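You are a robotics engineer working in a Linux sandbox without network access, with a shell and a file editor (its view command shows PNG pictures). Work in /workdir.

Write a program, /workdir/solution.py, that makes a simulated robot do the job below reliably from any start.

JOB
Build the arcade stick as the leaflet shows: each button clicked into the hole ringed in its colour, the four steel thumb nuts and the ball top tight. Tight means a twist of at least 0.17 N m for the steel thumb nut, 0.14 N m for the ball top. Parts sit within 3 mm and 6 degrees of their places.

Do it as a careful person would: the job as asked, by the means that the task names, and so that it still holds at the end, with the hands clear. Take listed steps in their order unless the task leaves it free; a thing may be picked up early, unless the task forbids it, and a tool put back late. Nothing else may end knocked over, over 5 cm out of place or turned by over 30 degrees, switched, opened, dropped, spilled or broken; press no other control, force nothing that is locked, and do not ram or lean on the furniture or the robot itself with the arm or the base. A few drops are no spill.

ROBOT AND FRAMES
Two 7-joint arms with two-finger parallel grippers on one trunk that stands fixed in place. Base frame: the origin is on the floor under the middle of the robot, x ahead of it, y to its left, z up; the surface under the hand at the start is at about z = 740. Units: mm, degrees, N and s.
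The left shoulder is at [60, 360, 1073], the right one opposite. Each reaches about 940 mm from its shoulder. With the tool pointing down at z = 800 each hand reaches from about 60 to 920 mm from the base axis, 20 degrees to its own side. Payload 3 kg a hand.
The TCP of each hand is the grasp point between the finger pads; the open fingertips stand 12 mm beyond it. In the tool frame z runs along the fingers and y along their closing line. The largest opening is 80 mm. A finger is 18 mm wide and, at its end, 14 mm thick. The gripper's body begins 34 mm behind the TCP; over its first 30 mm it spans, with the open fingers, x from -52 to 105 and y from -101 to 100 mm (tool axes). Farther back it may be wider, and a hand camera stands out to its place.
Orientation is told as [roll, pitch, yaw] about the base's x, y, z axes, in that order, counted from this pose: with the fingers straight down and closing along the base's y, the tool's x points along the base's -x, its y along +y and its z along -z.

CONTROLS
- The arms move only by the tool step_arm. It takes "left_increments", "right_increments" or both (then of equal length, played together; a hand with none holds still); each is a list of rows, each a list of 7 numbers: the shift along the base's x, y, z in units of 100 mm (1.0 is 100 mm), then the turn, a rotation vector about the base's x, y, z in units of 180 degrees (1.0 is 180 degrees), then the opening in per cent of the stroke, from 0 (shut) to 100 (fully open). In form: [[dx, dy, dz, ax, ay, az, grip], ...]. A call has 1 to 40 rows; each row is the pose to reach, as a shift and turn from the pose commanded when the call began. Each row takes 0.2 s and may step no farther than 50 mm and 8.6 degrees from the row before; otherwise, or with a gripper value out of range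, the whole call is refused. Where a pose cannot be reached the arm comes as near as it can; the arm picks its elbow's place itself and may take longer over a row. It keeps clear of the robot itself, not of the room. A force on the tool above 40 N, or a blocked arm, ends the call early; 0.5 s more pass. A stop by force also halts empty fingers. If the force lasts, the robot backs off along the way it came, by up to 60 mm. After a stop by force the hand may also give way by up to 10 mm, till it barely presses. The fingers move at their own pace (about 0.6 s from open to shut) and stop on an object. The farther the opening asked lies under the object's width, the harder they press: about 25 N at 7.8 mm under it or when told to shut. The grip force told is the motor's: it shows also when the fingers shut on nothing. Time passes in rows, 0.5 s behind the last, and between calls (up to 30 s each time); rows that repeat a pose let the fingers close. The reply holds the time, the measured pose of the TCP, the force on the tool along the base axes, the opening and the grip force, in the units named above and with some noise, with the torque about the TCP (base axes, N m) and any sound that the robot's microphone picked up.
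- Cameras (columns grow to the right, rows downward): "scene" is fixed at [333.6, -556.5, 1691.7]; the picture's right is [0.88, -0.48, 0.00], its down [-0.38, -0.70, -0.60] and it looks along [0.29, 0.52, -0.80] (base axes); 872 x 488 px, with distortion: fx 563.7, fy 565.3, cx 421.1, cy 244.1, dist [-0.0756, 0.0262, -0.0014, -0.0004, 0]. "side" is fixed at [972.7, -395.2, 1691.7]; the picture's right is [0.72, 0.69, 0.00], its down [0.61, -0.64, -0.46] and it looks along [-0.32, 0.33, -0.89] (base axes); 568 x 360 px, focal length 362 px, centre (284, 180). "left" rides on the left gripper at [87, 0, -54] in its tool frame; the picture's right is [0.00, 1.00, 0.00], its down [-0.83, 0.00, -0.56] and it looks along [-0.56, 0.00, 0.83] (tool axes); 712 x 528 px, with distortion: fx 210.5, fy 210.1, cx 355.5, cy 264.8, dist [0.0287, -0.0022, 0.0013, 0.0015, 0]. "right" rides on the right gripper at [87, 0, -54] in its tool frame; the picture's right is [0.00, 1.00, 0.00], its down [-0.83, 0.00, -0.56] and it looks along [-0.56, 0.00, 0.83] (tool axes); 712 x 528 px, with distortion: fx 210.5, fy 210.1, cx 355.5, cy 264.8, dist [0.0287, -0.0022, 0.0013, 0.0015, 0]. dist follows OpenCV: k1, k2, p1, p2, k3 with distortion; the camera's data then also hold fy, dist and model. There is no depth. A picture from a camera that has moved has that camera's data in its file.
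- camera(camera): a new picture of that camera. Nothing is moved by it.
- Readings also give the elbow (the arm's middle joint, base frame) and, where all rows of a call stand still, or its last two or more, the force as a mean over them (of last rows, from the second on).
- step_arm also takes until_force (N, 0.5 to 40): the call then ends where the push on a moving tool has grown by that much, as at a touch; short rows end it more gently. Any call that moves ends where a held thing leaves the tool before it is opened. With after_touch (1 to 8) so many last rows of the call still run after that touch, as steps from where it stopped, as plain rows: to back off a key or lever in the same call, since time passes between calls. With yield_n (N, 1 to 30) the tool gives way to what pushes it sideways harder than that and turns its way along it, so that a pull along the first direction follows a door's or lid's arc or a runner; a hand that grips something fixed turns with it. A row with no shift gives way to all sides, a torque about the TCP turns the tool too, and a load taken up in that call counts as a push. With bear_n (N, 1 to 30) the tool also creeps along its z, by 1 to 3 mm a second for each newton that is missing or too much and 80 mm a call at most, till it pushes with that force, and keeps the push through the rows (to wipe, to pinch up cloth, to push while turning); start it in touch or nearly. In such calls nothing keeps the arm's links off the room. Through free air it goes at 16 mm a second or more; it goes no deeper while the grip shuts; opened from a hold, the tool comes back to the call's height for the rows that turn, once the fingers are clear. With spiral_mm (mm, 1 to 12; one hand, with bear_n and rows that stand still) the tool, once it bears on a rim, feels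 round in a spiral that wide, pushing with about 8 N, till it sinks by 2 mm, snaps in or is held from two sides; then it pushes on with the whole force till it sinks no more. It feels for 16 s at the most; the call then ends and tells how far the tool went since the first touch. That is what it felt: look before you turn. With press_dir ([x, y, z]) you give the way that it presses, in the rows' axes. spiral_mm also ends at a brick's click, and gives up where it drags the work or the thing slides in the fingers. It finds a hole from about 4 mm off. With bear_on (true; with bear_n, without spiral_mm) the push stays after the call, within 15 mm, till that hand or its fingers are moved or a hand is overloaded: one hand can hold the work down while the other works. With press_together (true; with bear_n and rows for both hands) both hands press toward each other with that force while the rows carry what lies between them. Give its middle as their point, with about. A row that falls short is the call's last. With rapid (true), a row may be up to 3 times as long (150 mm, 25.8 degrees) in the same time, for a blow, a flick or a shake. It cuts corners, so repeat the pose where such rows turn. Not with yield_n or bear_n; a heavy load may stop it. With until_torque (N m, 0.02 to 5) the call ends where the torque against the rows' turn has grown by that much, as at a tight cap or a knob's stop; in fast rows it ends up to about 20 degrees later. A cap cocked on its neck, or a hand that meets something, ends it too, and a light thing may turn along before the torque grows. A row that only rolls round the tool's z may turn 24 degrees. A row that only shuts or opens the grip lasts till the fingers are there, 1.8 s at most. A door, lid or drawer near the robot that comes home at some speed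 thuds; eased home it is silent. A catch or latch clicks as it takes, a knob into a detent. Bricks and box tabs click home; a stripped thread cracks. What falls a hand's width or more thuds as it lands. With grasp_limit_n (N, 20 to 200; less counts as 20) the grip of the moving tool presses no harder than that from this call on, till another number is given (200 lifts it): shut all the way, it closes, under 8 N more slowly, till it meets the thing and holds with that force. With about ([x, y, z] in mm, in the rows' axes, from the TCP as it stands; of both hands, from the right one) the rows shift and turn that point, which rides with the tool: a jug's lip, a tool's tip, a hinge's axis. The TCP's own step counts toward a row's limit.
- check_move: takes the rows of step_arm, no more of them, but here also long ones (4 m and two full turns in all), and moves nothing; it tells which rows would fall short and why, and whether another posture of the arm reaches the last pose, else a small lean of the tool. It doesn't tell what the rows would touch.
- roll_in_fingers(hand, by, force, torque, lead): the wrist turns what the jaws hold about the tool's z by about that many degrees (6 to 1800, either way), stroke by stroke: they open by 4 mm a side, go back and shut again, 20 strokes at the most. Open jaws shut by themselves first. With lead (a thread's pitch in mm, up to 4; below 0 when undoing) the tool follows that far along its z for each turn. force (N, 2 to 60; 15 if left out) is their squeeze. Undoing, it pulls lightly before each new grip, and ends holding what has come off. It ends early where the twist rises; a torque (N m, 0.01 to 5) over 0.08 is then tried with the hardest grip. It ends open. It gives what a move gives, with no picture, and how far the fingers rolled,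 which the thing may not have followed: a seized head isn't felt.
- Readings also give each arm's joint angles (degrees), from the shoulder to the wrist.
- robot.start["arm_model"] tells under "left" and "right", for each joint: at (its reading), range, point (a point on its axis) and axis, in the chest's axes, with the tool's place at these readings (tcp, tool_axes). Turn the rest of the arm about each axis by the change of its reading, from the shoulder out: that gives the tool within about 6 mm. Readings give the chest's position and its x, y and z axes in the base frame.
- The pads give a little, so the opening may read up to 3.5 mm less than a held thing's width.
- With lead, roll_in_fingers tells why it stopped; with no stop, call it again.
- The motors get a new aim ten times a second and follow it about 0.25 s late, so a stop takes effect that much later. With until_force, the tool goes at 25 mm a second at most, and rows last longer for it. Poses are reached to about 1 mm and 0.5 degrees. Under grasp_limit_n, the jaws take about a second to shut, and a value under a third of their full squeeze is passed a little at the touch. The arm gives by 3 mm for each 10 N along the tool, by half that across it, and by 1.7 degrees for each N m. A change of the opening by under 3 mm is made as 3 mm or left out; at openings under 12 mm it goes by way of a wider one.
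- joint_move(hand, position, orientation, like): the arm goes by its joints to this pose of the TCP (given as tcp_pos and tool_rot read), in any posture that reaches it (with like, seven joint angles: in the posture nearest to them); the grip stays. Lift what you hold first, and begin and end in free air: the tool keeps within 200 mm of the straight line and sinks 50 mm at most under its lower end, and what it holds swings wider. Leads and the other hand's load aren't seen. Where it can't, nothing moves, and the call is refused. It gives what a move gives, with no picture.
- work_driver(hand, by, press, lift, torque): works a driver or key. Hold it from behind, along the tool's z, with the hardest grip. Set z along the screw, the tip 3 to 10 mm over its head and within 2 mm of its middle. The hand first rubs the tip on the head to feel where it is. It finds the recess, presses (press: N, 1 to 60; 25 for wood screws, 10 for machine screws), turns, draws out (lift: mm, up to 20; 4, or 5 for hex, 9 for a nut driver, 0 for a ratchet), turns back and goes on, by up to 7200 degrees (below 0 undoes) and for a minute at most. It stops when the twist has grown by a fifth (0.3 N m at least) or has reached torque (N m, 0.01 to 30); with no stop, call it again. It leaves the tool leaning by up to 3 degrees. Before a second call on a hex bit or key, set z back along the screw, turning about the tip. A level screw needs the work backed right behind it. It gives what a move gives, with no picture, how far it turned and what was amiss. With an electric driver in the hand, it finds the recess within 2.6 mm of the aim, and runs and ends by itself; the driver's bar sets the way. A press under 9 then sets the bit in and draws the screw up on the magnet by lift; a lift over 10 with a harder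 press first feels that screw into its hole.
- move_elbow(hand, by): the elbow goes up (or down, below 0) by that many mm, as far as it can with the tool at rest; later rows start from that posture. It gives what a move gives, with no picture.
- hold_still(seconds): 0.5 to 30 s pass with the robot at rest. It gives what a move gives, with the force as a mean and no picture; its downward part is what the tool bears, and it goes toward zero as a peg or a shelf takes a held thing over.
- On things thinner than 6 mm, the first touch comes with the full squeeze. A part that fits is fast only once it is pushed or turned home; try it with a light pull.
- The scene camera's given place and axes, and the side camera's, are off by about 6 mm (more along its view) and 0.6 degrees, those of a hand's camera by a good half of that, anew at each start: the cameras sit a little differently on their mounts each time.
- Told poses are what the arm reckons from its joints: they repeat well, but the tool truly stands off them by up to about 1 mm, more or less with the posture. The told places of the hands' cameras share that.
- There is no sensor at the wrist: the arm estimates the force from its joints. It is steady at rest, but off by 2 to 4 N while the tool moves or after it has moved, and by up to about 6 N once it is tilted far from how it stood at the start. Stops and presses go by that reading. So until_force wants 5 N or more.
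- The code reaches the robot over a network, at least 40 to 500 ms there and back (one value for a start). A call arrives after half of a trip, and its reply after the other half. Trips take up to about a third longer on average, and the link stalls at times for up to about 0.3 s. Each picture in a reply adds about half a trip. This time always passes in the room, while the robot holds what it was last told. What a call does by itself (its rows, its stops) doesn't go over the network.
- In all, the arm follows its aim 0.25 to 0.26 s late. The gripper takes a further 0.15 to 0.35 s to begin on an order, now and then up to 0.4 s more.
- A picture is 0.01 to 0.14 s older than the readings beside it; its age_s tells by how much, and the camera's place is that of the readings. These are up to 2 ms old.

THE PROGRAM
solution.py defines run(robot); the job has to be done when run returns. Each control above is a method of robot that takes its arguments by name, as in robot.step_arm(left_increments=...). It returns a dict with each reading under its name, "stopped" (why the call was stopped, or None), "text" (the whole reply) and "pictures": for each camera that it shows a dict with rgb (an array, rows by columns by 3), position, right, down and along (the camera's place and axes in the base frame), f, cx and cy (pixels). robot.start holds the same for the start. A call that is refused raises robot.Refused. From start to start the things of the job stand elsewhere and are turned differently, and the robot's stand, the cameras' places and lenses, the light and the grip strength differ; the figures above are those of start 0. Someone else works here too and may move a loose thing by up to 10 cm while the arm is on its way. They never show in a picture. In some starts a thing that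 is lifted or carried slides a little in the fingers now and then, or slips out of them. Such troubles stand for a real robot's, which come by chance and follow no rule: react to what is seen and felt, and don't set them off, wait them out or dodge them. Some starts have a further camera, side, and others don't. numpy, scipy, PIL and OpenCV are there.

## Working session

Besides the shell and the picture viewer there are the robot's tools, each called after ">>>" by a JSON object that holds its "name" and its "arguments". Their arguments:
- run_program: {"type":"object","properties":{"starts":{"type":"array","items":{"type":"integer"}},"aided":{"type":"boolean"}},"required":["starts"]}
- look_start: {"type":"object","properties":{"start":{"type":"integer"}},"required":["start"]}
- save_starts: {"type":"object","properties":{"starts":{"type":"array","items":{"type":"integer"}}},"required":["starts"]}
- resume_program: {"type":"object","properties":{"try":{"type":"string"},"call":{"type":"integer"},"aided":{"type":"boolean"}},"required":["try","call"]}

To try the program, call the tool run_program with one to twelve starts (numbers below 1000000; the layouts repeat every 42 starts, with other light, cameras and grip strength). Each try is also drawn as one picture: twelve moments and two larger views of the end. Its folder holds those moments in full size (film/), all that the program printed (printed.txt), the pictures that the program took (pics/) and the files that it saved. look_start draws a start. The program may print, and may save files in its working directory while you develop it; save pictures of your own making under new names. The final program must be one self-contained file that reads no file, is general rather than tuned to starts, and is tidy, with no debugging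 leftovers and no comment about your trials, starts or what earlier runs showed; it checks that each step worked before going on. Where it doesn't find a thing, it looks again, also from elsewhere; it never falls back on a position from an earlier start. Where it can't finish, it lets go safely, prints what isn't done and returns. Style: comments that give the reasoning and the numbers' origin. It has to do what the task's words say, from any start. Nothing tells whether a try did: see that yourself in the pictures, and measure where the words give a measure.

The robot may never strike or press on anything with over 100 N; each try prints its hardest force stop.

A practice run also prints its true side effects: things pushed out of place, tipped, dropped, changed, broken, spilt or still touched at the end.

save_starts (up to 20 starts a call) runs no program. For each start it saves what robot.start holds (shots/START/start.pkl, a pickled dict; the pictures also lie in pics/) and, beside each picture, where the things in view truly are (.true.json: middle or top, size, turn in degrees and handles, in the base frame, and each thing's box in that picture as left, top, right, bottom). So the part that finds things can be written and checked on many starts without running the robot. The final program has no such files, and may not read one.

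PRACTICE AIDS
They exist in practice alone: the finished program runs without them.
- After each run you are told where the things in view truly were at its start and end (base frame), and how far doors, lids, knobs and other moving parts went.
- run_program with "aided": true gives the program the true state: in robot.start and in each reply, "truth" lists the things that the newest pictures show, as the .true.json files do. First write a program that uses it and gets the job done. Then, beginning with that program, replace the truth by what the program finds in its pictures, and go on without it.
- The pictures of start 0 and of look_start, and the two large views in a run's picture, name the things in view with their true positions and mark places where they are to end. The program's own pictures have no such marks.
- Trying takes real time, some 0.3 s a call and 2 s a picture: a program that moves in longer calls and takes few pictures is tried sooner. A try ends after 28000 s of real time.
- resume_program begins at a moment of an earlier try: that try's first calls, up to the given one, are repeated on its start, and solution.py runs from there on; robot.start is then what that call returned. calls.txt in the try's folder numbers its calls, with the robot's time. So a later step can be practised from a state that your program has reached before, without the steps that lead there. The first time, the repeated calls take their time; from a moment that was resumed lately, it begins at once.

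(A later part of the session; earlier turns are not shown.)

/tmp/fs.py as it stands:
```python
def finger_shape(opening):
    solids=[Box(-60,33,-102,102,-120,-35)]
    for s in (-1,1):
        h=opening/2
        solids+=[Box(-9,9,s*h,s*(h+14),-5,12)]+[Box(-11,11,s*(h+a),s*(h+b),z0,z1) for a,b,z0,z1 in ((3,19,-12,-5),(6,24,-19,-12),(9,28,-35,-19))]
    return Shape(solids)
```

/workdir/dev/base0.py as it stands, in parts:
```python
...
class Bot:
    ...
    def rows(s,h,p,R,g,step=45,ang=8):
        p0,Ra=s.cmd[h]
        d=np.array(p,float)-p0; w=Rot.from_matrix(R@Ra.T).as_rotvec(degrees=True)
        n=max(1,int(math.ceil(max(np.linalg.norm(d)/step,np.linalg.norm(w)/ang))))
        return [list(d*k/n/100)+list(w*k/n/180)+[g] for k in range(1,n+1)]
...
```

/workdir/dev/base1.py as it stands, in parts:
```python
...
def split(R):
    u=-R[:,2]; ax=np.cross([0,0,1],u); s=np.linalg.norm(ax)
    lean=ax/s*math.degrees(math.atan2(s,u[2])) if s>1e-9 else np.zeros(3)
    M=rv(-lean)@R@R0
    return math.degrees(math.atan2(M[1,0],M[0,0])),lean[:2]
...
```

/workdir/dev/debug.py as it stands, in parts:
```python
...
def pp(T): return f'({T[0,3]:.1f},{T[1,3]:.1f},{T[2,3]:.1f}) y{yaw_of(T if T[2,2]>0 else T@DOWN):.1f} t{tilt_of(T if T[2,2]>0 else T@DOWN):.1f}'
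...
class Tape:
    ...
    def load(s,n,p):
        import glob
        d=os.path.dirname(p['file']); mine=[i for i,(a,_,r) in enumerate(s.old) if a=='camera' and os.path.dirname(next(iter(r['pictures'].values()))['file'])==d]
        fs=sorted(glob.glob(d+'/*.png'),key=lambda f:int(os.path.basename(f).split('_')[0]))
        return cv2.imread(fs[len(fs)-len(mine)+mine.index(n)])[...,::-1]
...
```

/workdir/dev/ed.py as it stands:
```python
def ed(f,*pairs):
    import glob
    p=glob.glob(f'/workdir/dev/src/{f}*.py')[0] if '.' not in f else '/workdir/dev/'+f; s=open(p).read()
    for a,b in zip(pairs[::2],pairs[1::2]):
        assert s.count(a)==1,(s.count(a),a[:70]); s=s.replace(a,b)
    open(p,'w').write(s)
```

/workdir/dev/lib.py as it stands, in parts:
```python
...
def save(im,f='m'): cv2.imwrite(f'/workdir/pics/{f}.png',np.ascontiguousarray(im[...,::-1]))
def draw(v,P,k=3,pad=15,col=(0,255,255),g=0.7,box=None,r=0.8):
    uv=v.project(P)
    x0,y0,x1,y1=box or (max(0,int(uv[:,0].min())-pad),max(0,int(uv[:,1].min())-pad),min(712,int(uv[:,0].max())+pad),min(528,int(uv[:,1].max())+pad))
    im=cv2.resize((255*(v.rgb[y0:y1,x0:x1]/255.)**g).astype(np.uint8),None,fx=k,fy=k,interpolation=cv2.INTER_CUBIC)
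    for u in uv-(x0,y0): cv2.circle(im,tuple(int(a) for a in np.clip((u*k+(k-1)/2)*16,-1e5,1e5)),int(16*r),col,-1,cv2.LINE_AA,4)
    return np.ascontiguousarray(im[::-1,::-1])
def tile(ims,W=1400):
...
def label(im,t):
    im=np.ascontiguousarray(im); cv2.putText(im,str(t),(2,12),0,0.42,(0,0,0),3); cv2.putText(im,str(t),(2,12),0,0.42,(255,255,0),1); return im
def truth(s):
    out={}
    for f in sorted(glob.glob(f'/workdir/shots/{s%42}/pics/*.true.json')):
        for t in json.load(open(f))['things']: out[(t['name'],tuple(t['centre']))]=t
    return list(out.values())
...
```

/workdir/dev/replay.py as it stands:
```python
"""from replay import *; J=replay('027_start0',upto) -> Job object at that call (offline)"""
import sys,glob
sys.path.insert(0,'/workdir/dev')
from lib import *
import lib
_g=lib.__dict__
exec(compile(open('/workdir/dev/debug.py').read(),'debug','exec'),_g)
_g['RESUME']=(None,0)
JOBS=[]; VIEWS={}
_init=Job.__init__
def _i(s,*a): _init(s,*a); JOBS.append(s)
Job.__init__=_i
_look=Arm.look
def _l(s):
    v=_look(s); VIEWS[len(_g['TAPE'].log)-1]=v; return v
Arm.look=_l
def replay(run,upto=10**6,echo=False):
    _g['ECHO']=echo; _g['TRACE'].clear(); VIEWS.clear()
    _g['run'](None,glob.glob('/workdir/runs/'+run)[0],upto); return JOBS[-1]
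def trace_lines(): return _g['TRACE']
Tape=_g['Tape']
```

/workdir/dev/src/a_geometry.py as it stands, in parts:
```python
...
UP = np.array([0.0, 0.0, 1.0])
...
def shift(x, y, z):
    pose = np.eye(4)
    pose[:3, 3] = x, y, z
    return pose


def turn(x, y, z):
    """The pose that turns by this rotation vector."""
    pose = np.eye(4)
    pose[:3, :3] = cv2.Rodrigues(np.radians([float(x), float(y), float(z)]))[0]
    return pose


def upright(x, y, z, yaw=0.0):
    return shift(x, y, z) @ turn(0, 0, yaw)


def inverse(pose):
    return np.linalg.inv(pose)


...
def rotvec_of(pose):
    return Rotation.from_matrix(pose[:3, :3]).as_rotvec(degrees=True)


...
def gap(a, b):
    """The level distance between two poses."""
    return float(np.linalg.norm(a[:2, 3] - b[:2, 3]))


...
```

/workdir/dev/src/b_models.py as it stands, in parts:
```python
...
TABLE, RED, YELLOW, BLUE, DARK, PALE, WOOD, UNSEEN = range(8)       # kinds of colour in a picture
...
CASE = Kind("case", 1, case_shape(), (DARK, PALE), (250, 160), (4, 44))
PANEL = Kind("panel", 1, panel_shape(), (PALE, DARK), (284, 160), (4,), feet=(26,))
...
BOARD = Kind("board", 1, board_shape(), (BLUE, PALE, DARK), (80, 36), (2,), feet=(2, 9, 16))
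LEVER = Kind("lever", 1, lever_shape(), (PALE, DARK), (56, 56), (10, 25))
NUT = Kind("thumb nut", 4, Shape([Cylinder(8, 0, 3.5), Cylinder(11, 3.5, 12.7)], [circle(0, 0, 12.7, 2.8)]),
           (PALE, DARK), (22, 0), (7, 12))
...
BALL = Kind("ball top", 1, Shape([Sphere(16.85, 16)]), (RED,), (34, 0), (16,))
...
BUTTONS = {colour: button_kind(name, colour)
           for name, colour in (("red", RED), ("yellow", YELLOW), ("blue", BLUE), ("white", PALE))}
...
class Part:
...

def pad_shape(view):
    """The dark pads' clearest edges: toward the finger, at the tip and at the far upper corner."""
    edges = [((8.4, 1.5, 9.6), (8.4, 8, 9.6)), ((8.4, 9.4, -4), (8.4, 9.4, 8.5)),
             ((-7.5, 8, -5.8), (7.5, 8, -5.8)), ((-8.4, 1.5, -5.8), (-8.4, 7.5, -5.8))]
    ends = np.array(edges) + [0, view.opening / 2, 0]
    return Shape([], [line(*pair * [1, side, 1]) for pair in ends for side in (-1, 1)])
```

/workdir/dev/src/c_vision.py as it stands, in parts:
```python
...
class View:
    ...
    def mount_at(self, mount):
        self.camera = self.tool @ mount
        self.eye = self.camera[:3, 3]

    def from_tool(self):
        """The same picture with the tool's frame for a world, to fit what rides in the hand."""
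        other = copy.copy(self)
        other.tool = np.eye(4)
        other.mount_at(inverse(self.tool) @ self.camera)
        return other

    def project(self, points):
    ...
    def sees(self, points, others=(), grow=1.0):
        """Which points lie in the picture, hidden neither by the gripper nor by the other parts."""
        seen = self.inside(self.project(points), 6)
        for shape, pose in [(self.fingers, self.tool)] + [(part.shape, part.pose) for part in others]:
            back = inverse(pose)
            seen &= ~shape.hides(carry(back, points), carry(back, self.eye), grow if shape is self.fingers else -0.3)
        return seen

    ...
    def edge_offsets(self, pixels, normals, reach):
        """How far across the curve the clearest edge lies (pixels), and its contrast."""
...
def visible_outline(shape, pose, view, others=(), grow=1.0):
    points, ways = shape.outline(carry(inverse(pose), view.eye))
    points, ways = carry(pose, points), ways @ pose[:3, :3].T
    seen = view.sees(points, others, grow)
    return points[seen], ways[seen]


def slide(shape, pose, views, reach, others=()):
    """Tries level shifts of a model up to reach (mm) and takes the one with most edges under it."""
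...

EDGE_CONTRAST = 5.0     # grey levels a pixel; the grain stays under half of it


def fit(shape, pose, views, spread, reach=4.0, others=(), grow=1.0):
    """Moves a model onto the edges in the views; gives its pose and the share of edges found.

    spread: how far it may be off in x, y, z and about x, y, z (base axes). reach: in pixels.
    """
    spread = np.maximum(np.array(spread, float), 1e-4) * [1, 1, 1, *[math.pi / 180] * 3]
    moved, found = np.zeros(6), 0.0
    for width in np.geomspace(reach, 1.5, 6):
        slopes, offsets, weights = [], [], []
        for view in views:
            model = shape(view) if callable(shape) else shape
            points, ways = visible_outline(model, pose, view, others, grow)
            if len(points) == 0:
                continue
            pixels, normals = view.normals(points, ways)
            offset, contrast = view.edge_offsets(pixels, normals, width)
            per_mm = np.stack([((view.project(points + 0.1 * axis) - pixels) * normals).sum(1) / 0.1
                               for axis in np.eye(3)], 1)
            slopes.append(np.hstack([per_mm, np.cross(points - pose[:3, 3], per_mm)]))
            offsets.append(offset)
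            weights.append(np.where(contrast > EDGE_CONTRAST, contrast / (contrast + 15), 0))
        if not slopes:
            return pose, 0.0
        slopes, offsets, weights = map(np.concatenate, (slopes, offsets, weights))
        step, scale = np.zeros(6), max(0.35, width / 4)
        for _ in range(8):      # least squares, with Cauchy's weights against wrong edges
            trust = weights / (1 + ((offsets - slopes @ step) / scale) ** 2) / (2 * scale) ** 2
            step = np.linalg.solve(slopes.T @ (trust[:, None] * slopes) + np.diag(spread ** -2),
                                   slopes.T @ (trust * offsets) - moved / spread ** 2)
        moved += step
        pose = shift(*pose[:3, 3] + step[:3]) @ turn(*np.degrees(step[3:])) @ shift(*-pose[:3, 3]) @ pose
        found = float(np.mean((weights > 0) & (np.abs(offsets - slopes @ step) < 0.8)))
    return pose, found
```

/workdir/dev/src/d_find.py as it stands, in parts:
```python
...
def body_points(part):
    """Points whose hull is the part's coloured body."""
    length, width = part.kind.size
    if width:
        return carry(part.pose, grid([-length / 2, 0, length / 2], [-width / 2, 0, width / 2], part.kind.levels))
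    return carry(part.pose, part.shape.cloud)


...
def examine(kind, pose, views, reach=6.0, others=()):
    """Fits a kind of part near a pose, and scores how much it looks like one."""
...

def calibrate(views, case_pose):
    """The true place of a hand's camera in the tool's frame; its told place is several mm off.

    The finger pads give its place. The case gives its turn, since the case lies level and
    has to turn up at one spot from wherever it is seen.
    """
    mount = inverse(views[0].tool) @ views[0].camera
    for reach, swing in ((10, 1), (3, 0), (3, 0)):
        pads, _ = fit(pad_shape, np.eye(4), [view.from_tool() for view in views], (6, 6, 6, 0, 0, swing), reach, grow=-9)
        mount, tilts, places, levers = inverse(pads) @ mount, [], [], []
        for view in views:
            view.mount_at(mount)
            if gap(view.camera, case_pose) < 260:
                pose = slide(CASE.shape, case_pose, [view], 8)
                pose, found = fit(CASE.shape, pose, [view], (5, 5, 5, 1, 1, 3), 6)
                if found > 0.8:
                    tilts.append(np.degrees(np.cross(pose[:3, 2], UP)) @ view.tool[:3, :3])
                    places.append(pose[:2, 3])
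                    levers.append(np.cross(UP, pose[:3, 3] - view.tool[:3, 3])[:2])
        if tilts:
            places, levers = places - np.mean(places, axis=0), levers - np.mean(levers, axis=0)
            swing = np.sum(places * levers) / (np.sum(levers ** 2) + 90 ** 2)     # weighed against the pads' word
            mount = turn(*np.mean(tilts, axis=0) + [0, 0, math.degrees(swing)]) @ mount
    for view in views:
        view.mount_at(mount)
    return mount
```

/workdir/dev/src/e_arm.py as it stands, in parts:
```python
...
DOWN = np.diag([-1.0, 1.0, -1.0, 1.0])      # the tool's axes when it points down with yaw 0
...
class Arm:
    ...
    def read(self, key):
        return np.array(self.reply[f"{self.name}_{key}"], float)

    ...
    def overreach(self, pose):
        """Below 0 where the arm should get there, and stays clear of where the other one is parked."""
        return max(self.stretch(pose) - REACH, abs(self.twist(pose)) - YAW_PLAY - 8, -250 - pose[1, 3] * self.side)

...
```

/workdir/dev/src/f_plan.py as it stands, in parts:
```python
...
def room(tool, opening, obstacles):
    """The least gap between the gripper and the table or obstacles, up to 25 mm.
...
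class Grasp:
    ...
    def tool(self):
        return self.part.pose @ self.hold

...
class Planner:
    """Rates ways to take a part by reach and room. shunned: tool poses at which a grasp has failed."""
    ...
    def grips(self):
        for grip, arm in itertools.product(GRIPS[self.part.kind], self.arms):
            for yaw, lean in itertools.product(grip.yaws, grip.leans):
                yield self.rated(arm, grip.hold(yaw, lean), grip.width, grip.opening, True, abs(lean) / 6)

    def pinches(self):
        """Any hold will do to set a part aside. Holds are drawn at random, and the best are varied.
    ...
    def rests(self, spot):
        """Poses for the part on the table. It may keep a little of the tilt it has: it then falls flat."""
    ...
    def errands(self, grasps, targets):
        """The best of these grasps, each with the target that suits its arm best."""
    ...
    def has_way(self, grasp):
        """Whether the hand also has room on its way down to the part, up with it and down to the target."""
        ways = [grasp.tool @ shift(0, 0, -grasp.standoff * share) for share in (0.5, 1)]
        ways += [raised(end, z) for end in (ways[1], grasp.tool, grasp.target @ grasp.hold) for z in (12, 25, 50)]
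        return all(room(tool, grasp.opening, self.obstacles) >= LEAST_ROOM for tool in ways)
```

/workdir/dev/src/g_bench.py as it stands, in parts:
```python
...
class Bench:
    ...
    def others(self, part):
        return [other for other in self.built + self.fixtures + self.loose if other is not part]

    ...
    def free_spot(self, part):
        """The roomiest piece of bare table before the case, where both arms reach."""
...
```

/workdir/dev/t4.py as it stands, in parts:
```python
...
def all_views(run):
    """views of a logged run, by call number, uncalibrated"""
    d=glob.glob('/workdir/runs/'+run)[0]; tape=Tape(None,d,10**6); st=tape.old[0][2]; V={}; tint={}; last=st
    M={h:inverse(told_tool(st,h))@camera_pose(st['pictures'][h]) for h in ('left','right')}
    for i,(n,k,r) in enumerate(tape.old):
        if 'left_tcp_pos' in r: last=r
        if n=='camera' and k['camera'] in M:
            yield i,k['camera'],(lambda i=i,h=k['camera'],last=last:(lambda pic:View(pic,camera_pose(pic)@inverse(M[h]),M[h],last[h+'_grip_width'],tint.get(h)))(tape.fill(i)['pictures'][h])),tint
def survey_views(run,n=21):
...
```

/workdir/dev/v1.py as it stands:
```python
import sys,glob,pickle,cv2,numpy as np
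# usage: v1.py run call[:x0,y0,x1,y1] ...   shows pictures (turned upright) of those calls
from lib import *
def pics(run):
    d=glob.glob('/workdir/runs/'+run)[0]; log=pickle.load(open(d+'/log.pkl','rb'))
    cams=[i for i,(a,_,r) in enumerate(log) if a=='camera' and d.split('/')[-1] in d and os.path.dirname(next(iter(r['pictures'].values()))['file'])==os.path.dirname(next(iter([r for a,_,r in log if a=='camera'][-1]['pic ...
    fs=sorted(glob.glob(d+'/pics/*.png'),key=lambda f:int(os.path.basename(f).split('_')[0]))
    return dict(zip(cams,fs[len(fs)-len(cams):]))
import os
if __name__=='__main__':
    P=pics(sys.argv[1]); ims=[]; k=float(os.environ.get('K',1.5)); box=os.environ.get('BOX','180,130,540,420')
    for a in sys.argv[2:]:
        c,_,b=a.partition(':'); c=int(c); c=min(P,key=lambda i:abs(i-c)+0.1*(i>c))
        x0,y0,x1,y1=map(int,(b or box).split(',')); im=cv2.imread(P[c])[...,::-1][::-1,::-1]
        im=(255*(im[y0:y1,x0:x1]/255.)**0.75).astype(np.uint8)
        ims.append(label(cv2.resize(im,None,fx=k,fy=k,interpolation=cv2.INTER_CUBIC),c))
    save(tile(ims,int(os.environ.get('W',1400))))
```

```bash
cd /workdir/dev; cat > t.py <<'E'
from replay import *
J=replay('033_start5',44)
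b=[p for p in J.loose if p.kind is BOARD][0]
print(pp(b.pose),[(p.kind.name,pp(p.pose)) for p in J.fixtures])
P=Planner(J.arms,b,J.others(b),[])
for g in P.grips(): print(g.arm.name,round(g.cost,1),room(g.tool,g.opening,P.nearby),g.arm.overreach(g.tool))
G=sorted(P.pinches(),key=lambda g:g.cost)
for g in G[:8]: print(g.arm.name,round(g.cost,1),pp(g.tool@DOWN),round(g.width,1),room(g.tool,g.opening,P.nearby),g.arm.overreach(g.tool))
sp=J.free_spot(b); print(sp)
E=list(P.errands(G,list(P.rests(sp)))); print(len(E),[P.has_way(g) for g in E])
E
python3 t.py; BOX=0,0,712,528 K=0.98 python3 v1.py 033_start0 122 124
```

```text
board: there is no way to grasp the board; trying again
(796.0,19.7,756.4) yaw -91.8 tilt 0.6 [('leaflet', '(933.0,-46.4,875.9) yaw -0.0 tilt 65.0'), ('tray', '(795.1,-25.3,739.7) yaw 88.0 tilt 0.0')]
right inf 0.2500644263586289 30.391407355551678
right inf 0.2500644263586289 30.391407355551564
left inf 0.2500644263586289 14.808734889810466
left inf 0.2500644263586289 14.808734889810466
left 4.6 (783.4,29.9,768.1) yaw -179.7 tilt 8.9 62.3 17.077473734588725 -24.323162297576232
left 4.6 (783.6,29.9,766.5) yaw -176.9 tilt 9.4 62.6 16.461334093741858 -21.84230215059756
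left 4.7 (784.0,29.9,767.9) yaw 179.1 tilt 8.1 62.2 17.611393533699058 -16.473754903634244
left 4.7 (783.1,29.9,767.9) yaw -178.6 tilt 10.6 62.4 14.179403599886932 -31.707827200208726
left 4.7 (782.3,30.1,768.6) yaw -177.1 tilt 10.2 62.6 16.815370779762127 -27.658919209587793
left 4.7 (782.8,29.8,768.2) yaw 178.1 tilt 8.7 62.1 16.817017988874614 -25.570809620059322
left 4.7 (789.9,29.5,767.0) yaw -179.4 tilt 7.7 62.8 12.015977640308769 -9.859915570603675
left 4.8 (787.2,29.6,767.1) yaw 173.4 tilt 9.3 63.1 17.429190298920375 -20.59938895094649
[414.66  60.  ]
0 []
```

View /workdir/pics/m.png

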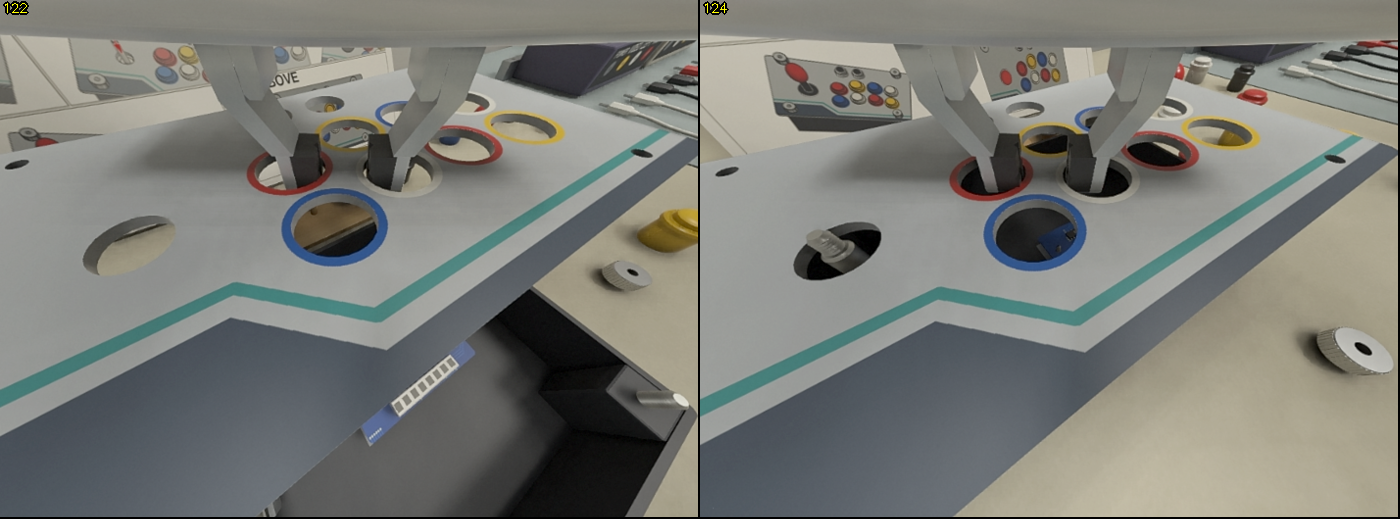

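```bash
cd /workdir/dev; cat > t.py <<'E'
import pickle,re,numpy as np
np.set_printoptions(precision=1,suppress=True,linewidth=200)
for run,lo,hi in (('033_start41',228,235),('033_start7',177,184),('033_start0',247,253)):
    log=pickle.load(open(f'/workdir/runs/{run}/log.pkl','rb'))
    print(run)
    for i in range(lo,min(hi,len(log))):
        n,k,r=log[i]
        if n=='step_arm':
            h=list(k)[0].split('_')[0]; rows=np.array(k[h+'_increments'])
            print(i,h,len(rows),'last',rows[-1,:3]*100,rows[-1,3:6]*180,'->',r[h+'_tcp_pos'],r[h+'_tool_rot'],'j',r[h+'_joint angles'],r['text'][:0], re.findall(r'[^\n]*short[^\n]*',r['text'])[:1])
E
python3 t.py | cut -c1-420; tail -5 ../runs/033_start41/trace.txt | cut -c1-200;  grep -v can_follow ../runs/033_start41/trace.txt | cut -c1-150 | head -12
```

```text
033_start41
229 left 4 last [0. 0. 0.] [0. 0. 0.] -> [595.2, 80.8, 889.7] [0.1, 0.0, -90.0] j [-2.1, 26.8, 30.9, 115.0, -19.8, 43.2, -49.3]  []
230 left 16 last [-264.9  479.1  190. ] [ 0.  0. 90.] -> [329.2, 560.3, 1079.7] [0.1, -0.1, 0.1] j [-41.8, -39.5, 4.7, 153.7, 3.3, 65.6, -39.4]  []
231 right 22 last [ -25.1  500.9 -190. ] [  0.   0. 170.] -> [304.5, -58.8, 889.5] [-0.1, -0.1, 170.0] j [15.1, -8.1, 37.9, 158.2, 10.6, 28.6, -126.7]  []
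233 right 8 last [   0. -270.    0.] [0. 0. 0.] -> [305.0, -283.6, 891.1] [0.1, -0.1, 170.1] j [-39.4, -98.8, 85.4, 173.8, 86.2, 99.2, -203.2]  ["right hand out of reach, approached as far as the arm can: row 6 (row 6: the arm would meet the robot's body; short by 8.0 mm and 0.0 degrees)"]
234 right 22 last [  25.  -276.4  188.9] [  -0.2   -0.1 -170.1] -> [306.0, -287.3, 894.1] [0.1, -0.2, 167.5] j [-40.5, -98.6, 84.4, 173.7, 85.3, 99.3, -201.6]  ["right hand out of reach, approached as far as the arm can: row 1 (row 1: the arm would meet the robot's body; short by 11.0 mm and 5.0 degrees)"]
033_start7
178 left 4 last [0. 0. 0.] [0. 0. 0.] -> [594.3, -19.9, 890.2] [0.0, 0.1, -90.1] j [9.2, 34.7, 29.4, 102.0, -21.8, 49.0, -41.3]  []
179 left 18 last [-264.3  579.6  190. ] [ 0.  0. 90.] -> [330.0, 560.1, 1080.0] [-0.1, 0.0, 0.1] j [-37.2, -39.1, 0.6, 153.5, 0.5, 65.8, -36.9]  []
180 right 22 last [ -25.7  400.4 -190. ] [  0.   0. 170.] -> [304.1, -159.5, 890.6] [0.1, -0.1, 169.9] j [-16.4, -38.1, 69.2, 166.7, 55.5, 44.4, -168.3]  []
182 right 8 last [   0. -270.    0.] [0. 0. 0.] -> [305.3, -285.0, 890.6] [0.0, 0.0, 169.9] j [-39.5, -98.5, 85.4, 173.9, 86.3, 98.9, -203.3]  ['right hand out of reach, approached as far as the arm can: row 4 (row 4: joint 2, 4 at its end (1 is at the shoulder); short by 29.0 mm and 0.0 degrees)']
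183 right 22 last [  24.7 -275.   189.4] [  -0.    -0.  -169.9] -> [305.9, -286.2, 891.5] [0.0, -0.1, 168.8] j [-40.0, -98.4, 85.1, 173.8, 86.0, 98.9, -202.6]  ["right hand out of reach, approached as far as the arm can: row 1 (row 1: the arm would meet the robot's body; short by 14.0 mm and 7.0 degrees)"]
033_start0
247 right 7 last [220.   0.   0.] [0. 0. 0.] -> [644.6, -320.7, 910.1] [-0.3, 0.0, -0.2] j [119.4, -48.2, -108.0, 115.2, -54.8, 60.7, 38.3]  []
249 right 6 last [170.  40.   0.] [0. 0. 0.] -> [815.1, -280.8, 909.6] [-0.3, 0.0, -0.2] j [152.9, -66.0, -119.9, 65.3, -55.0, 76.1, 27.4]  []
251 right 7 last [-40. 220.   0.] [0. 0. 0.] -> [782.7, -103.1, 910.0] [-0.3, -0.1, -0.4] j [163.6, -85.3, -90.6, 60.2, -85.9, 92.0, 44.3]  ['right hand out of reach, approached as far as the arm can: row 5 (row 5: joint 1 at its end (1 is at the shoulder); short by 5.0 mm and 0.0 degrees)']
252 right 4 last [0. 0. 0.] [-0. -0. -0.] -> [782.5, -102.6, 909.7] [-0.3, -0.1, -0.2] j [163.7, -85.2, -90.6, 60.2, -85.8, 92.0, 44.2]  []
    ~~~~~~~~^^^^^^^^^^^^^^^^^^^^^^^^^^^^^^^^^^^^^^^^^^^^^^^^^^^^^^^^^^^^^^^^^^^^^^^^^^^^^^^^^^^^^^^^^^^^^^
  File "solution.py", line 885, in move
    raise Trouble(f"the {self.name} arm was stopped on its way: {why}")
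<run_path>.Trouble: the right arm was stopped on its way: the arm fell short

44 75s take_stock panel 538,281 0.78; ball t 825,-356 0.91; thumb  547,-373 0.78; thumb  625,-418 0.72; white  647,-345 0.70; lever 755,152 0.67; red 
67 130s take_stock panel 538,281 0.78; ball t 825,-356 0.91; lever 755,152 0.67; blue b 377,-283 0.53; sleeve 611,-255 0.47; red bu 707,-216 0.83; red
67 130s survey case (594.9,0.9,740.0) y-90.4 t0.1 mounts [ 81.88   0.68 -53.28][-1.06 -0.42  0.09] [ 88.44   0.5  -52.41][-0.59  0.11  0.47]
68 130s best_grasp washer mounting=False none
148 130s best_grasp board mounting=False none
228 130s best_grasp board mounting=False none
228 130s mount TROUBLE there is no way to grasp the board
234 231s Traceback (most recent call last):
  File "solution.py", line 1628, in run
    try: _run(TAPE)
         ~~~~^^^^^^
  File "solution.py", line 1554, in run
```

```bash
cd /workdir/dev; cat > t.py <<'E'
from replay import *
import lib
_f=lib.fit
def f(shape,pose,views,spread,*a,**k):
    r=_f(shape,pose,views,spread,*a,**k)
    if shape is pad_shape: print('pads',r[0][:3,3],rotvec_of(r[0]),round(r[1],2))
    elif shape is CASE.shape and spread[3]==1: print('   case',[k for k,v in VIEWS.items() if v is views[0]],r[0][:3,3],rotvec_of(r[0]@turn(0,0,90)),round(r[1],2))
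    return r
lib.fit=f
J=replay('033_start41',26)
ims=[]
for k,v in list(VIEWS.items())[2:11:2]:
    u=v.from_tool(); ims.append(label(draw(u,visible_outline(pad_shape(u),np.eye(4),u,grow=-9)[0],k=4,pad=10),k))
save(tile(ims))
E
python3 t.py
```

```text
pads [ 5.89 -2.3   0.59] [-0.    0.   -0.09] 0.91
   case [20] [595.01   0.04 740.01] [0.32 0.24 0.01] 0.76
   case [23] [593.99   0.93 739.31] [-0.56 -0.83 -0.01] 0.83
   case [26] [593.69   0.24 739.73] [ 0.21 -0.35 -0.06] 0.75
   case [16] [595.12   1.25 740.21] [ 0.35 -0.04 -0.05] 0.75
   case [18] [594.43   1.21 740.52] [-0.26 -0.34 -0.04] 0.69
pads [-0.  0. -0.] [-0.  0.  0.] 0.91
   case [20] [598.89   0.02 739.23] [-0.25 -0.88 -0.9 ] 0.63
   case [23] [592.01   2.26 739.07] [-0.09 -0.17 -0.03] 0.8
   case [26] [592.25  -1.69 739.24] [-0.55  0.21 -0.07] 0.78
   case [16] [596.24   3.86 740.72] [ 0.48  0.21 -0.03] 0.75
   case [18] [595.65   4.11 741.04] [ 0.46 -0.64 -0.11] 0.68
pads [0.03 0.06 0.07] [-0. -0.  0.] 0.63
   case [20] [597.3    0.7  740.98] [ 0.55 -0.65 -0.02] 0.78
   case [23] [592.08   2.3  739.13] [-0.04 -0.13 -0.02] 0.8
   case [26] [592.23  -1.64 739.31] [-0.56  0.22 -0.07] 0.77
   case [16] [596.28   3.81 740.8 ] [ 0.44  0.23 -0.01] 0.77
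   case [18] [595.71   4.09 741.09] [ 0.44 -0.68 -0.11] 0.69
```

View /workdir/pics/m.png

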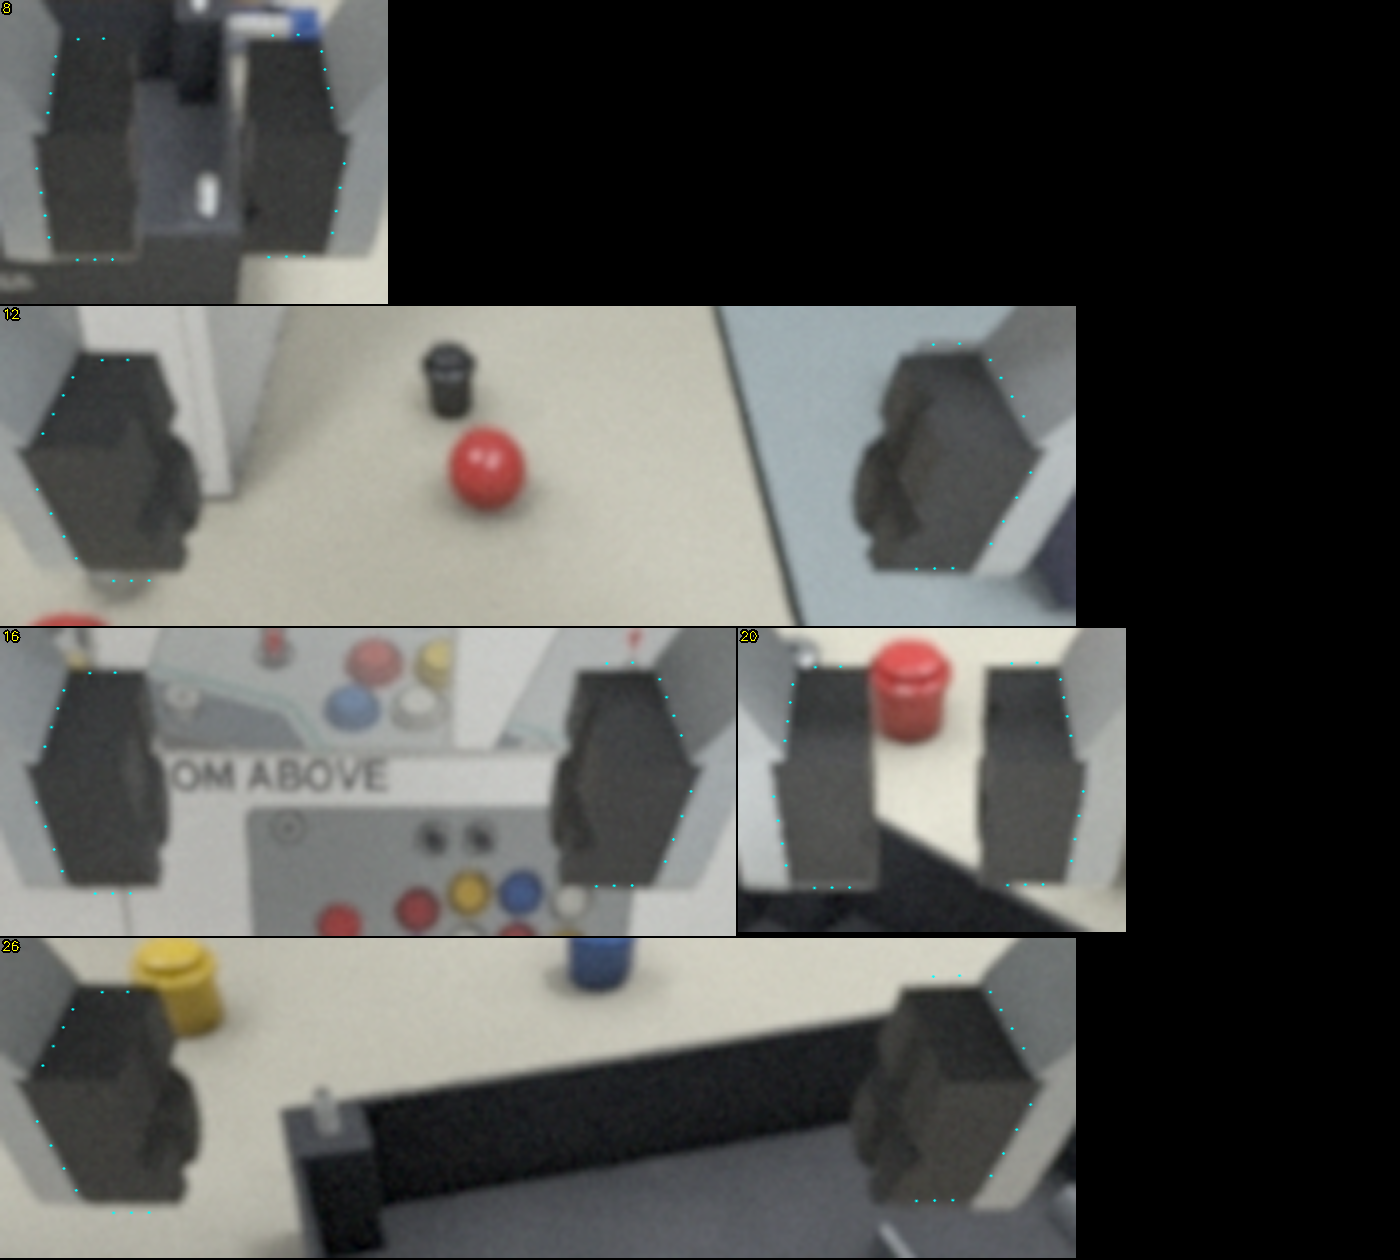

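```bash
cd /workdir/dev; cp -r src /tmp/src_033; cat > t5.py <<'E'
from t4 import *
for run in sys.argv[1:]:
    s=int(run.split('start')[1]); t0=time.time(); V,case=survey_views(run); E=[]
    for t in truth(s):
        k={'red arcade button':BUTTONS[RED],'yellow arcade button':BUTTONS[YELLOW],'blue arcade button':BUTTONS[BLUE],'ball top':BALL,'steel thumb nut':NUT,'lever unit':LEVER}.get(t['name'])
        if not k: continue
        p=upright(*t['centre'][:2],740,t['yaw'])
        for v in V:
            if gap(v.camera,p)<190 and v.sees(body_points(Part(k,p)),[case]).mean()>0.9:
                f=examine(k,p,[v],5,[case])
                if f.score>0.5: E.append([*(f.pose-p)[:2,3],v.hand=='left'])
    E=np.array(E); out=''
    for h in (0,1):
        e=E[E[:,2]==h][:,:2]
        if len(e): out+=f' | n{len(e):3d} mean {e.mean(0)} rms {np.sqrt((np.minimum(e**2,9)).mean()):.2f}'
    M=[inverse(v.tool)@v.camera for v in (V[3],V[-1])]
    print(run,out,pp(case.pose),flush=True)
E
RUNS="033_start41 033_start0 033_start5 033_start7 025_start4 025_start9 025_start10 025_start12 025_start13 025_start41"; python3 t5.py $RUNS > /tmp/old.txt &
sleep 2
cat > /tmp/e.py <<'E'
from ed import ed
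s=open('src/c_vision.py').read()
i=s.index('EDGE_CONTRAST = 5.0')
s=s[:i]+'''EDGE_CONTRAST = 5.0     # grey levels a pixel; the grain stays under half of it
PER_DEGREE = np.array([1, 1, 1, *[math.pi / 180] * 3])


def edge_rows(shape, pose, view, reach, pivot, others=(), grow=1.0):
    """A row for each point of a model's outline: the pixels that it goes across itself for each mm
    of shift and each degree of turn about pivot, the pixels to the edge, and the edge's weight."""
    points, ways = visible_outline(shape, pose, view, others, grow)
    if len(points) == 0:
        return np.zeros((0, 8))
    pixels, normals = view.normals(points, ways)
    offset, contrast = view.edge_offsets(pixels, normals, reach)
    per_mm = np.stack([((view.project(points + 0.1 * axis) - pixels) * normals).sum(1) / 0.1 for axis in np.eye(3)], 1)
    return np.column_stack([np.hstack([per_mm, np.cross(points - pivot, per_mm)]) * PER_DEGREE,
                            offset, np.where(contrast > EDGE_CONTRAST, contrast / (contrast + 15), 0)])


def solve(rows, spread, moved, reach):
    """Least squares, with Cauchy's weights against wrong edges, for unknowns that lie within about
    spread of where they began and have moved so far. Gives the next step and the share of edges found."""
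    slopes, offsets, weights = rows[:, :-2], rows[:, -2], rows[:, -1]
    step, scale, firmness = 0 * moved, max(0.35, reach / 4), np.maximum(spread, 1e-4) ** -2
    for _ in range(8):
        trust = weights / (1 + ((offsets - slopes @ step) / scale) ** 2) / (2 * scale) ** 2
        step = np.linalg.solve(slopes.T @ (trust[:, None] * slopes) + np.diag(firmness),
                               slopes.T @ (trust * offsets) - moved * firmness)
    return step, np.sum((weights > 0) & (np.abs(offsets - slopes @ step) < 0.8)) / max(len(rows), 1)


def nudged(pose, step):
    return shift(*pose[:3, 3] + step[:3]) @ turn(*step[3:]) @ shift(*-pose[:3, 3]) @ pose


def fit(shape, pose, views, spread, reach=4.0, others=()):
    """Moves a model onto the edges in the views; gives its pose and the share of edges found.

    spread: how far it may be off in x, y, z and about x, y, z (base axes). reach: in pixels.
    """
    moved = np.zeros(6)
    for width in np.geomspace(reach, 1.5, 6):
        rows = np.vstack([edge_rows(shape, pose, view, width, pose[:3, 3], others) for view in views])
        step, found = solve(rows, spread, moved, width)
        pose, moved = nudged(pose, step), moved + step
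    return pose, found
'''
open('src/c_vision.py','w').write(s)
s=open('src/d_find.py').read()
i=s.index('def calibrate')
s=s[:i]+'''def calibrate(views, case):
    """The true place of a hand's camera in the tool's frame; its told place is several mm off.

    It is fitted to the finger pads and to the case, which lies level and at one spot in all the
    views. The unknowns: the scene's shift and turn in the tool's frame, the case's shift and
    yaw, and for each view the arm's own error.
    """
    mount, near = inverse(views[0].tool) @ views[0].camera, [view for view in views if gap(view.camera, case) < 260]
    spread = np.array([5, 5, 5, 0.4, 0.4, 0.4, 8, 8, 1, 2] + [0.3, 0.3, 0.3, 0.1, 0.1, 0.1] * len(near))
    moved = 0 * spread
    for count, reach in enumerate((10, 7, 4, 6, 5, 4, 3, 2, 2, 1.5, 1.5)):
        blocks = [np.insert(edge_rows(pad_shape(view.opening), np.eye(4), view.from_tool(), reach, 0, grow=-9),
                            [6] * (len(spread) - 6), 0, axis=1) for view in views]
        if count == 3:      # the pads alone have brought the camera near enough to look for the case
            case = slide(CASE.shape, case, near, 10)
        for k, view in enumerate(near if count >= 3 else []):
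            rows = edge_rows(CASE.shape, inverse(view.tool) @ case, view.from_tool(), reach, 0)
            shifts, turns = rows[:, :3] @ view.tool[:3, :3].T, rows[:, 3:6] @ view.tool[:3, :3].T
            yaws = turns[:, 2] + shifts @ np.cross(UP, (view.tool - case)[:3, 3]) * math.pi / 180
            blocks.append(np.column_stack([rows[:, :6], shifts, yaws, np.kron(np.eye(len(near))[k], rows[:, :6]), rows[:, 6:]]))
        moved[10:] = 0
        step, _ = solve(np.vstack(blocks), spread, moved, reach)
        mount, moved = inverse(nudged(np.eye(4), step[:6])) @ mount, moved + step
        case = nudged(case, np.insert(step[6:10], 3, [0, 0]))
        for view in views:
            view.mount_at(mount)
    return mount
'''
open('src/d_find.py','w').write(s)
ed('b','def pad_shape(view):','def pad_shape(opening):','[0, view.opening / 2, 0]','[0, opening / 2, 0]')
E
PYTHONPATH=. python3 /tmp/e.py; python3 t5.py $RUNS > /tmp/new.txt; wait; cat /tmp/old.txt; echo; cat /tmp/new.txt
```

```text
033_start41  | n 22 mean [0.15 3.56] rms 2.56 | n  3 mean [-0.28  0.69] rms 1.06 (594.8,0.9,739.9) yaw -90.4 tilt 0.1
033_start0  | n 26 mean [-0.19 -0.78] rms 0.77 | n  3 mean [ 0.   -0.47] rms 0.89 (645.2,50.2,740.0) yaw -90.0 tilt 0.1
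033_start5  | n 17 mean [0.81 0.32] rms 1.08 | n  2 mean [-0.07 -0.38] rms 0.38 (644.7,0.4,739.5) yaw -89.8 tilt 0.2
033_start7  | n 19 mean [ 0.3  -0.43] rms 0.65 | n  3 mean [0.5  0.66] rms 0.78 (595.4,-99.3,739.8) yaw -90.1 tilt 0.1
025_start4  | n 16 mean [-0.06 -0.04] rms 0.69 | n  2 mean [1.06 0.59] rms 0.88 (594.1,100.3,739.8) yaw -89.7 tilt 0.0
025_start9  | n 18 mean [-0.56  0.27] rms 0.69 | n  2 mean [1.04 2.57] rms 2.00 (594.8,99.8,739.7) yaw -89.9 tilt 0.1
025_start10  | n 12 mean [ 0.8  -0.95] rms 1.10 | n  2 mean [-0.22 -0.  ] rms 0.33 (596.4,-0.5,741.1) yaw -89.7 tilt 0.1
025_start12  | n 22 mean [ 0.08 -0.15] rms 0.45 | n  4 mean [ 0.18 -0.49] rms 0.48 (595.0,99.8,740.3) yaw -89.9 tilt 0.1
025_start13  | n 17 mean [-0.26  0.79] rms 0.83 | n  3 mean [-0.14  1.05] rms 1.10 (594.6,50.3,739.9) yaw -89.8 tilt 0.2
025_start41  | n 13 mean [-0.09  0.43] rms 0.85 | n  2 mean [-0.39  0.53] rms 0.61 (594.6,0.5,739.8) yaw -90.0 tilt 0.1

033_start41  | n 23 mean [-0.39  0.52] rms 0.65 | n  3 mean [0.55 0.02] rms 0.43 (595.5,0.5,740.2) yaw -90.0 tilt 0.2
033_start0  | n 26 mean [-1.01 -0.29] rms 0.85 | n  3 mean [-0.05 -0.35] rms 0.82 (645.1,50.1,740.2) yaw -89.9 tilt 0.1
033_start5  | n 17 mean [0.28 0.7 ] rms 0.73 | n  2 mean [ 0.17 -0.4 ] rms 0.54 (644.9,0.6,739.8) yaw -89.9 tilt 0.0
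033_start7  | n 19 mean [-0.19 -0.32] rms 0.42 | n  2 mean [0.54 0.9 ] rms 0.83 (595.0,-99.4,739.9) yaw -90.0 tilt 0.1
025_start4  | n 16 mean [0.16 0.15] rms 0.56 | n  3 mean [0.55 0.37] rms 0.50 (594.3,100.3,740.0) yaw -89.8 tilt 0.1
025_start9  | n 18 mean [-0.37  0.12] rms 0.59 | n  3 mean [1.1  1.44] rms 1.31 (594.6,99.9,739.9) yaw -89.8 tilt 0.2
025_start10  | n 12 mean [ 0.85 -0.95] rms 1.04 | n  2 mean [ 0.29 -0.18] rms 0.36 (596.2,-0.3,741.1) yaw -90.0 tilt 0.1
025_start12  | n 22 mean [-0.17 -0.08] rms 0.42 | n  4 mean [ 0.05 -0.17] rms 0.31 (595.1,99.8,740.2) yaw -90.0 tilt 0.2
025_start13  | n 16 mean [0.22 0.03] rms 0.51 | n  3 mean [-0.39  0.79] rms 0.71 (594.9,50.4,740.1) yaw -89.8 tilt 0.2
025_start41  | n 13 mean [0.13 0.13] rms 0.81 | n  2 mean [0.43 0.59] rms 0.58 (594.5,0.9,739.9) yaw -89.8 tilt 0.0
```

```bash
cd /workdir/dev; cat grip.txt | head -20; cat > t.py <<'E'
from t4 import *
for run in ('028_start5','033_start0','033_start7'):
    log=pickle.load(open(f'/workdir/runs/{run}/log.pkl','rb'))
    for h in ('left','right'):
        J=np.array([r[h+'_joint angles'] for n,k,r in log[:150 if run>'03' else 999] if n=='step_arm' and h+'_increments' in k])
        print(run,h,J.min(0).round(),J.max(0).round())
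    print('  force',max(r[h+'_finger_force'] for n,k,r in log if n=='step_arm' for h in ('left','right')))
print([(j['range']) for j in log[0][2]['arm_model']['left']['joints']] if 'joints' in log[0][2]['arm_model']['left'] else log[0][2]['arm_model']['left'])
V,case=survey_views('033_start0'); M=inverse(V[-1].tool)@V[-1].camera
pose=shift(-4.22,3.48,8.56)@turn(0.41,-0.29,57.85)@DOWN
for i,h,f,tint in all_views('033_start0'):
    if i in (119,122,124):
        v=f(); v.mount_at(M); p,s=fit(PANEL.shape,pose,[v.from_tool()],(3,0.5,3,1,5,1),10); p,s=fit(PANEL.shape,p,[v.from_tool()],(3,0.5,3,1,5,1),4)
        print(i,p[:3,3],rotvec_of(p@inverse(pose)),s)
E
python3 t.py
```

```text
1788 1801 [(19.1, 19.3), (18.7, 18.8), (18.8, 18.9)]
1788 1801 [(17.1, 17.0), (17.3, 17.2), (16.5, 17.0)]
1788 1801 [(33.9, 34.3), (33.6, 34.3), (34.3, 35.1)]
1788 1802 [(17.7, 18.1), (18.3, 17.9), (18.1, 18.1)]
1805 1818 [(23.5, 26.3), (23.8, 25.3), (23.5, 25.7)]
1805 1818 [(17.2, 17.2), (17.2, 17.3), (17.1, 17.6)]
028_start5 left [-127.  -69.  -26.   58.  -44.   12. -175.] [ 40.  71. 120. 153.  67.  78.  96.]
028_start5 right [ -46.  -84. -133.   49.  -66.    6. -195.] [164.  67.  52. 162.  50. 103.  99.]
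  force 24.9
033_start0 left [ -13.  -45.  -34.   53.  -42.   14. -165.] [ 46.  71.  35. 162.  23.  70.  76.]
033_start0 right [ -47.  -42.  -22.   60.  -28.   28. -125.] [ 36.  52.  42. 166.  10.  68.  82.]
  force 25.4
033_start7 left [ -46.  -45.  -30.   77.  -28.   36. -118.] [ 41.  45.  34. 153.   6.  70.  89.]
033_start7 right [ -56.  -41.  -14.   88.  -52.   23. -133.] [ 18.  54.  46. 168.  17.  67.  76.]
  force 45.8
{'at': [28.85, 12.02, 5.82, 111.74, -1.49, 56.32, 35.34], 'range': [[-164.0, 164.0], [-99.0, 99.0], [-164.0, 164.0], [6.0, 174.0], [-164.0, 164.0], [-33.0, 179.0], [-209.0, 119.0]], 'point': [[60.0, 360.0, 0.0], [60.0, 360.0, 0.0], [117.6, 328.3, 309.1], [183.9, 282.2, 292.0], [483.0, 72.6, 147.6], [483.0, 72.6, 147.6], [554.8, 21.7, 40.6]], 'axis': [[0.0, 0.0, -1.0], [0.4825, 0.8759, 0.0], [-0.1824, 0.1005, -0.9781], [0.5669, 0.8235, -0.0211], [-0.6787, 0.4814, 0.5546], [0.5789, 0.8154, 0.0006], [-0.0003, -0.0005, 1.0]], 'slides': [False, False, False, False, False, False, False], 'tcp': [554.9, 21.7, -59.4], 'tool_axes': [[-1.0, 0.0006, -0.0003], [0.0006, 1.0, 0.0005], [0.0003, 0.0005, -1.0]]}
119 [-4.07  3.48  8.55] [ 0.12  0.11 -0.16] 0.9967948717948718
122 [-3.99  3.44  8.53] [ 0.09  0.12 -0.17] 0.9712460063897763
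124 [-4.    3.46 11.34] [ 0.24  0.14 -0.16] 0.9682539682539683
```

```bash
cd /workdir/dev; grep -l "17\.[0-9]" ../runs/*/printed.txt | head; ls -d ../runs/*; cat > t.py <<'E'
import pickle,numpy as np
np.set_printoptions(precision=0,suppress=True,linewidth=200)
log=pickle.load(open(f'/workdir/runs/028_start5/log.pkl','rb'))
for h in ('left','right'):
    last=None
    for i,(n,k,r) in enumerate(log):
        if n=='step_arm' and h+'_increments' in k:
            j=np.array(r[h+'_joint angles']); bad=abs(j[0])>70 or abs(j[2])>70
            if last is not None and bad!=last[0]: print(h,last[1]); print(h,i,np.array(r[h+'_tcp_pos']),np.array(r[h+'_tool_rot']),j,'<<' if bad else '')
            last=(bad,f"{i} {np.array(r[h+'_tcp_pos'])} {np.array(r[h+'_tool_rot'])} {j}")
E
python3 t.py
```

```text
../runs/004_start0/printed.txt
../runs/005_start0/printed.txt
../runs/007_start0/printed.txt
../runs/008_start0/printed.txt
../runs/012_start0/printed.txt
../runs/017_start0/printed.txt
../runs/021_start0/printed.txt
../runs/022_start0/printed.txt
../runs/030_start0/printed.txt
../runs/004_start0
../runs/005_start0
../runs/006_start0
../runs/007_start0
../runs/008_start0
../runs/009_start0
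../runs/010_start0
../runs/011_start0
../runs/012_start0
../runs/013_start0
../runs/014_start0
../runs/015_start0
../runs/016_start0
../runs/017_start0
../runs/018_start0
../runs/019_start1
../runs/019_start2
../runs/019_start3
../runs/019_start4
../runs/019_start5
../runs/019_start6
../runs/020_start0
../runs/021_start0
../runs/022_start0
../runs/023_start0
../runs/024_start0
../runs/025_start10
../runs/025_start12
../runs/025_start13
../runs/025_start4
../runs/025_start41
../runs/025_start5
../runs/025_start7
../runs/025_start9
../runs/027_start0
../runs/028_start0
../runs/028_start5
../runs/029_start0
../runs/030_start0
../runs/031_start0
../runs/032_start0
../runs/033_start0
../runs/033_start41
../runs/033_start5
../runs/033_start7
left 523 [ 330.  560. 1081.] [0. 0. 0.] [-68. -45.  28. 153.  20.  69. -54.]
left 524 [423. 130. 910.] [0. 0. 0.] [-52. -44.  88. 146.  58.  55.  -8.] <<
right 503 [664.  30. 885.] [-0.  0. 89.] [ 49.  44. -21.  84.  17.  55. -66.]
right 504 [423. -98. 910.] [-0.  0.  0.] [ 80.  -1. -44. 147.  -1.  34.  37.] <<
right 506 [423. -98. 909.] [-0.  0.  0.] [ 80.  -1. -44. 147.  -1.  34.  36.]
right 507 [ 423. -368.  910.] [-0.  0.  0.] [ 53. -25. -60. 160. -36.  39.  24.] 
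right 538 [ 330. -559. 1080.] [-0.  0. -0.] [ 27. -66. -50. 150. -44.  86.   5.]
right 539 [423. -98. 910.] [-0.  0. -0.] [ 84.  -1. -48. 147.  -2.  34.  38.] <<
right 541 [423. -98. 910.] [-0.  0. -0.] [ 84.  -1. -48. 147.  -2.  34.  38.]
right 542 [ 423. -369.  910.] [-0.  0. -0.] [ 52. -25. -60. 160. -37.  39.  25.] 
right 544 [ 423. -369.  910.] [-0.  0. -0.] [ 52. -25. -60. 160. -37.  38.  25.]
right 545 [ 643. -368.  910.] [-0.  0. -0.] [ 125.  -32. -123.  118.  -36.   50.   23.] <<
right 556 [643. -18. 910.] [-0.  0.  0.] [ 159.  -62. -109.   93.  -61.   72.   62.]
right 557 [ 329. -559. 1080.] [-0.  0.  0.] [ 42. -84. -54. 148. -56. 103.  16.] 
right 573 [ 329. -559. 1080.] [-0.  0.  0.] [ 42. -84. -54. 148. -56. 103.  16.]
right 574 [422. -98. 910.] [-0.  0.  0.] [124. -43. -90. 142. -56.  54.  75.] <<
right 591 [644. -19. 910.] [-0.  0.  0.] [ 158.  -62. -109.   93.  -61.   72.   62.]
right 592 [ 330. -559. 1080.] [-0.  0.  0.] [ 43. -84. -54. 147. -56. 103.  16.] 
```

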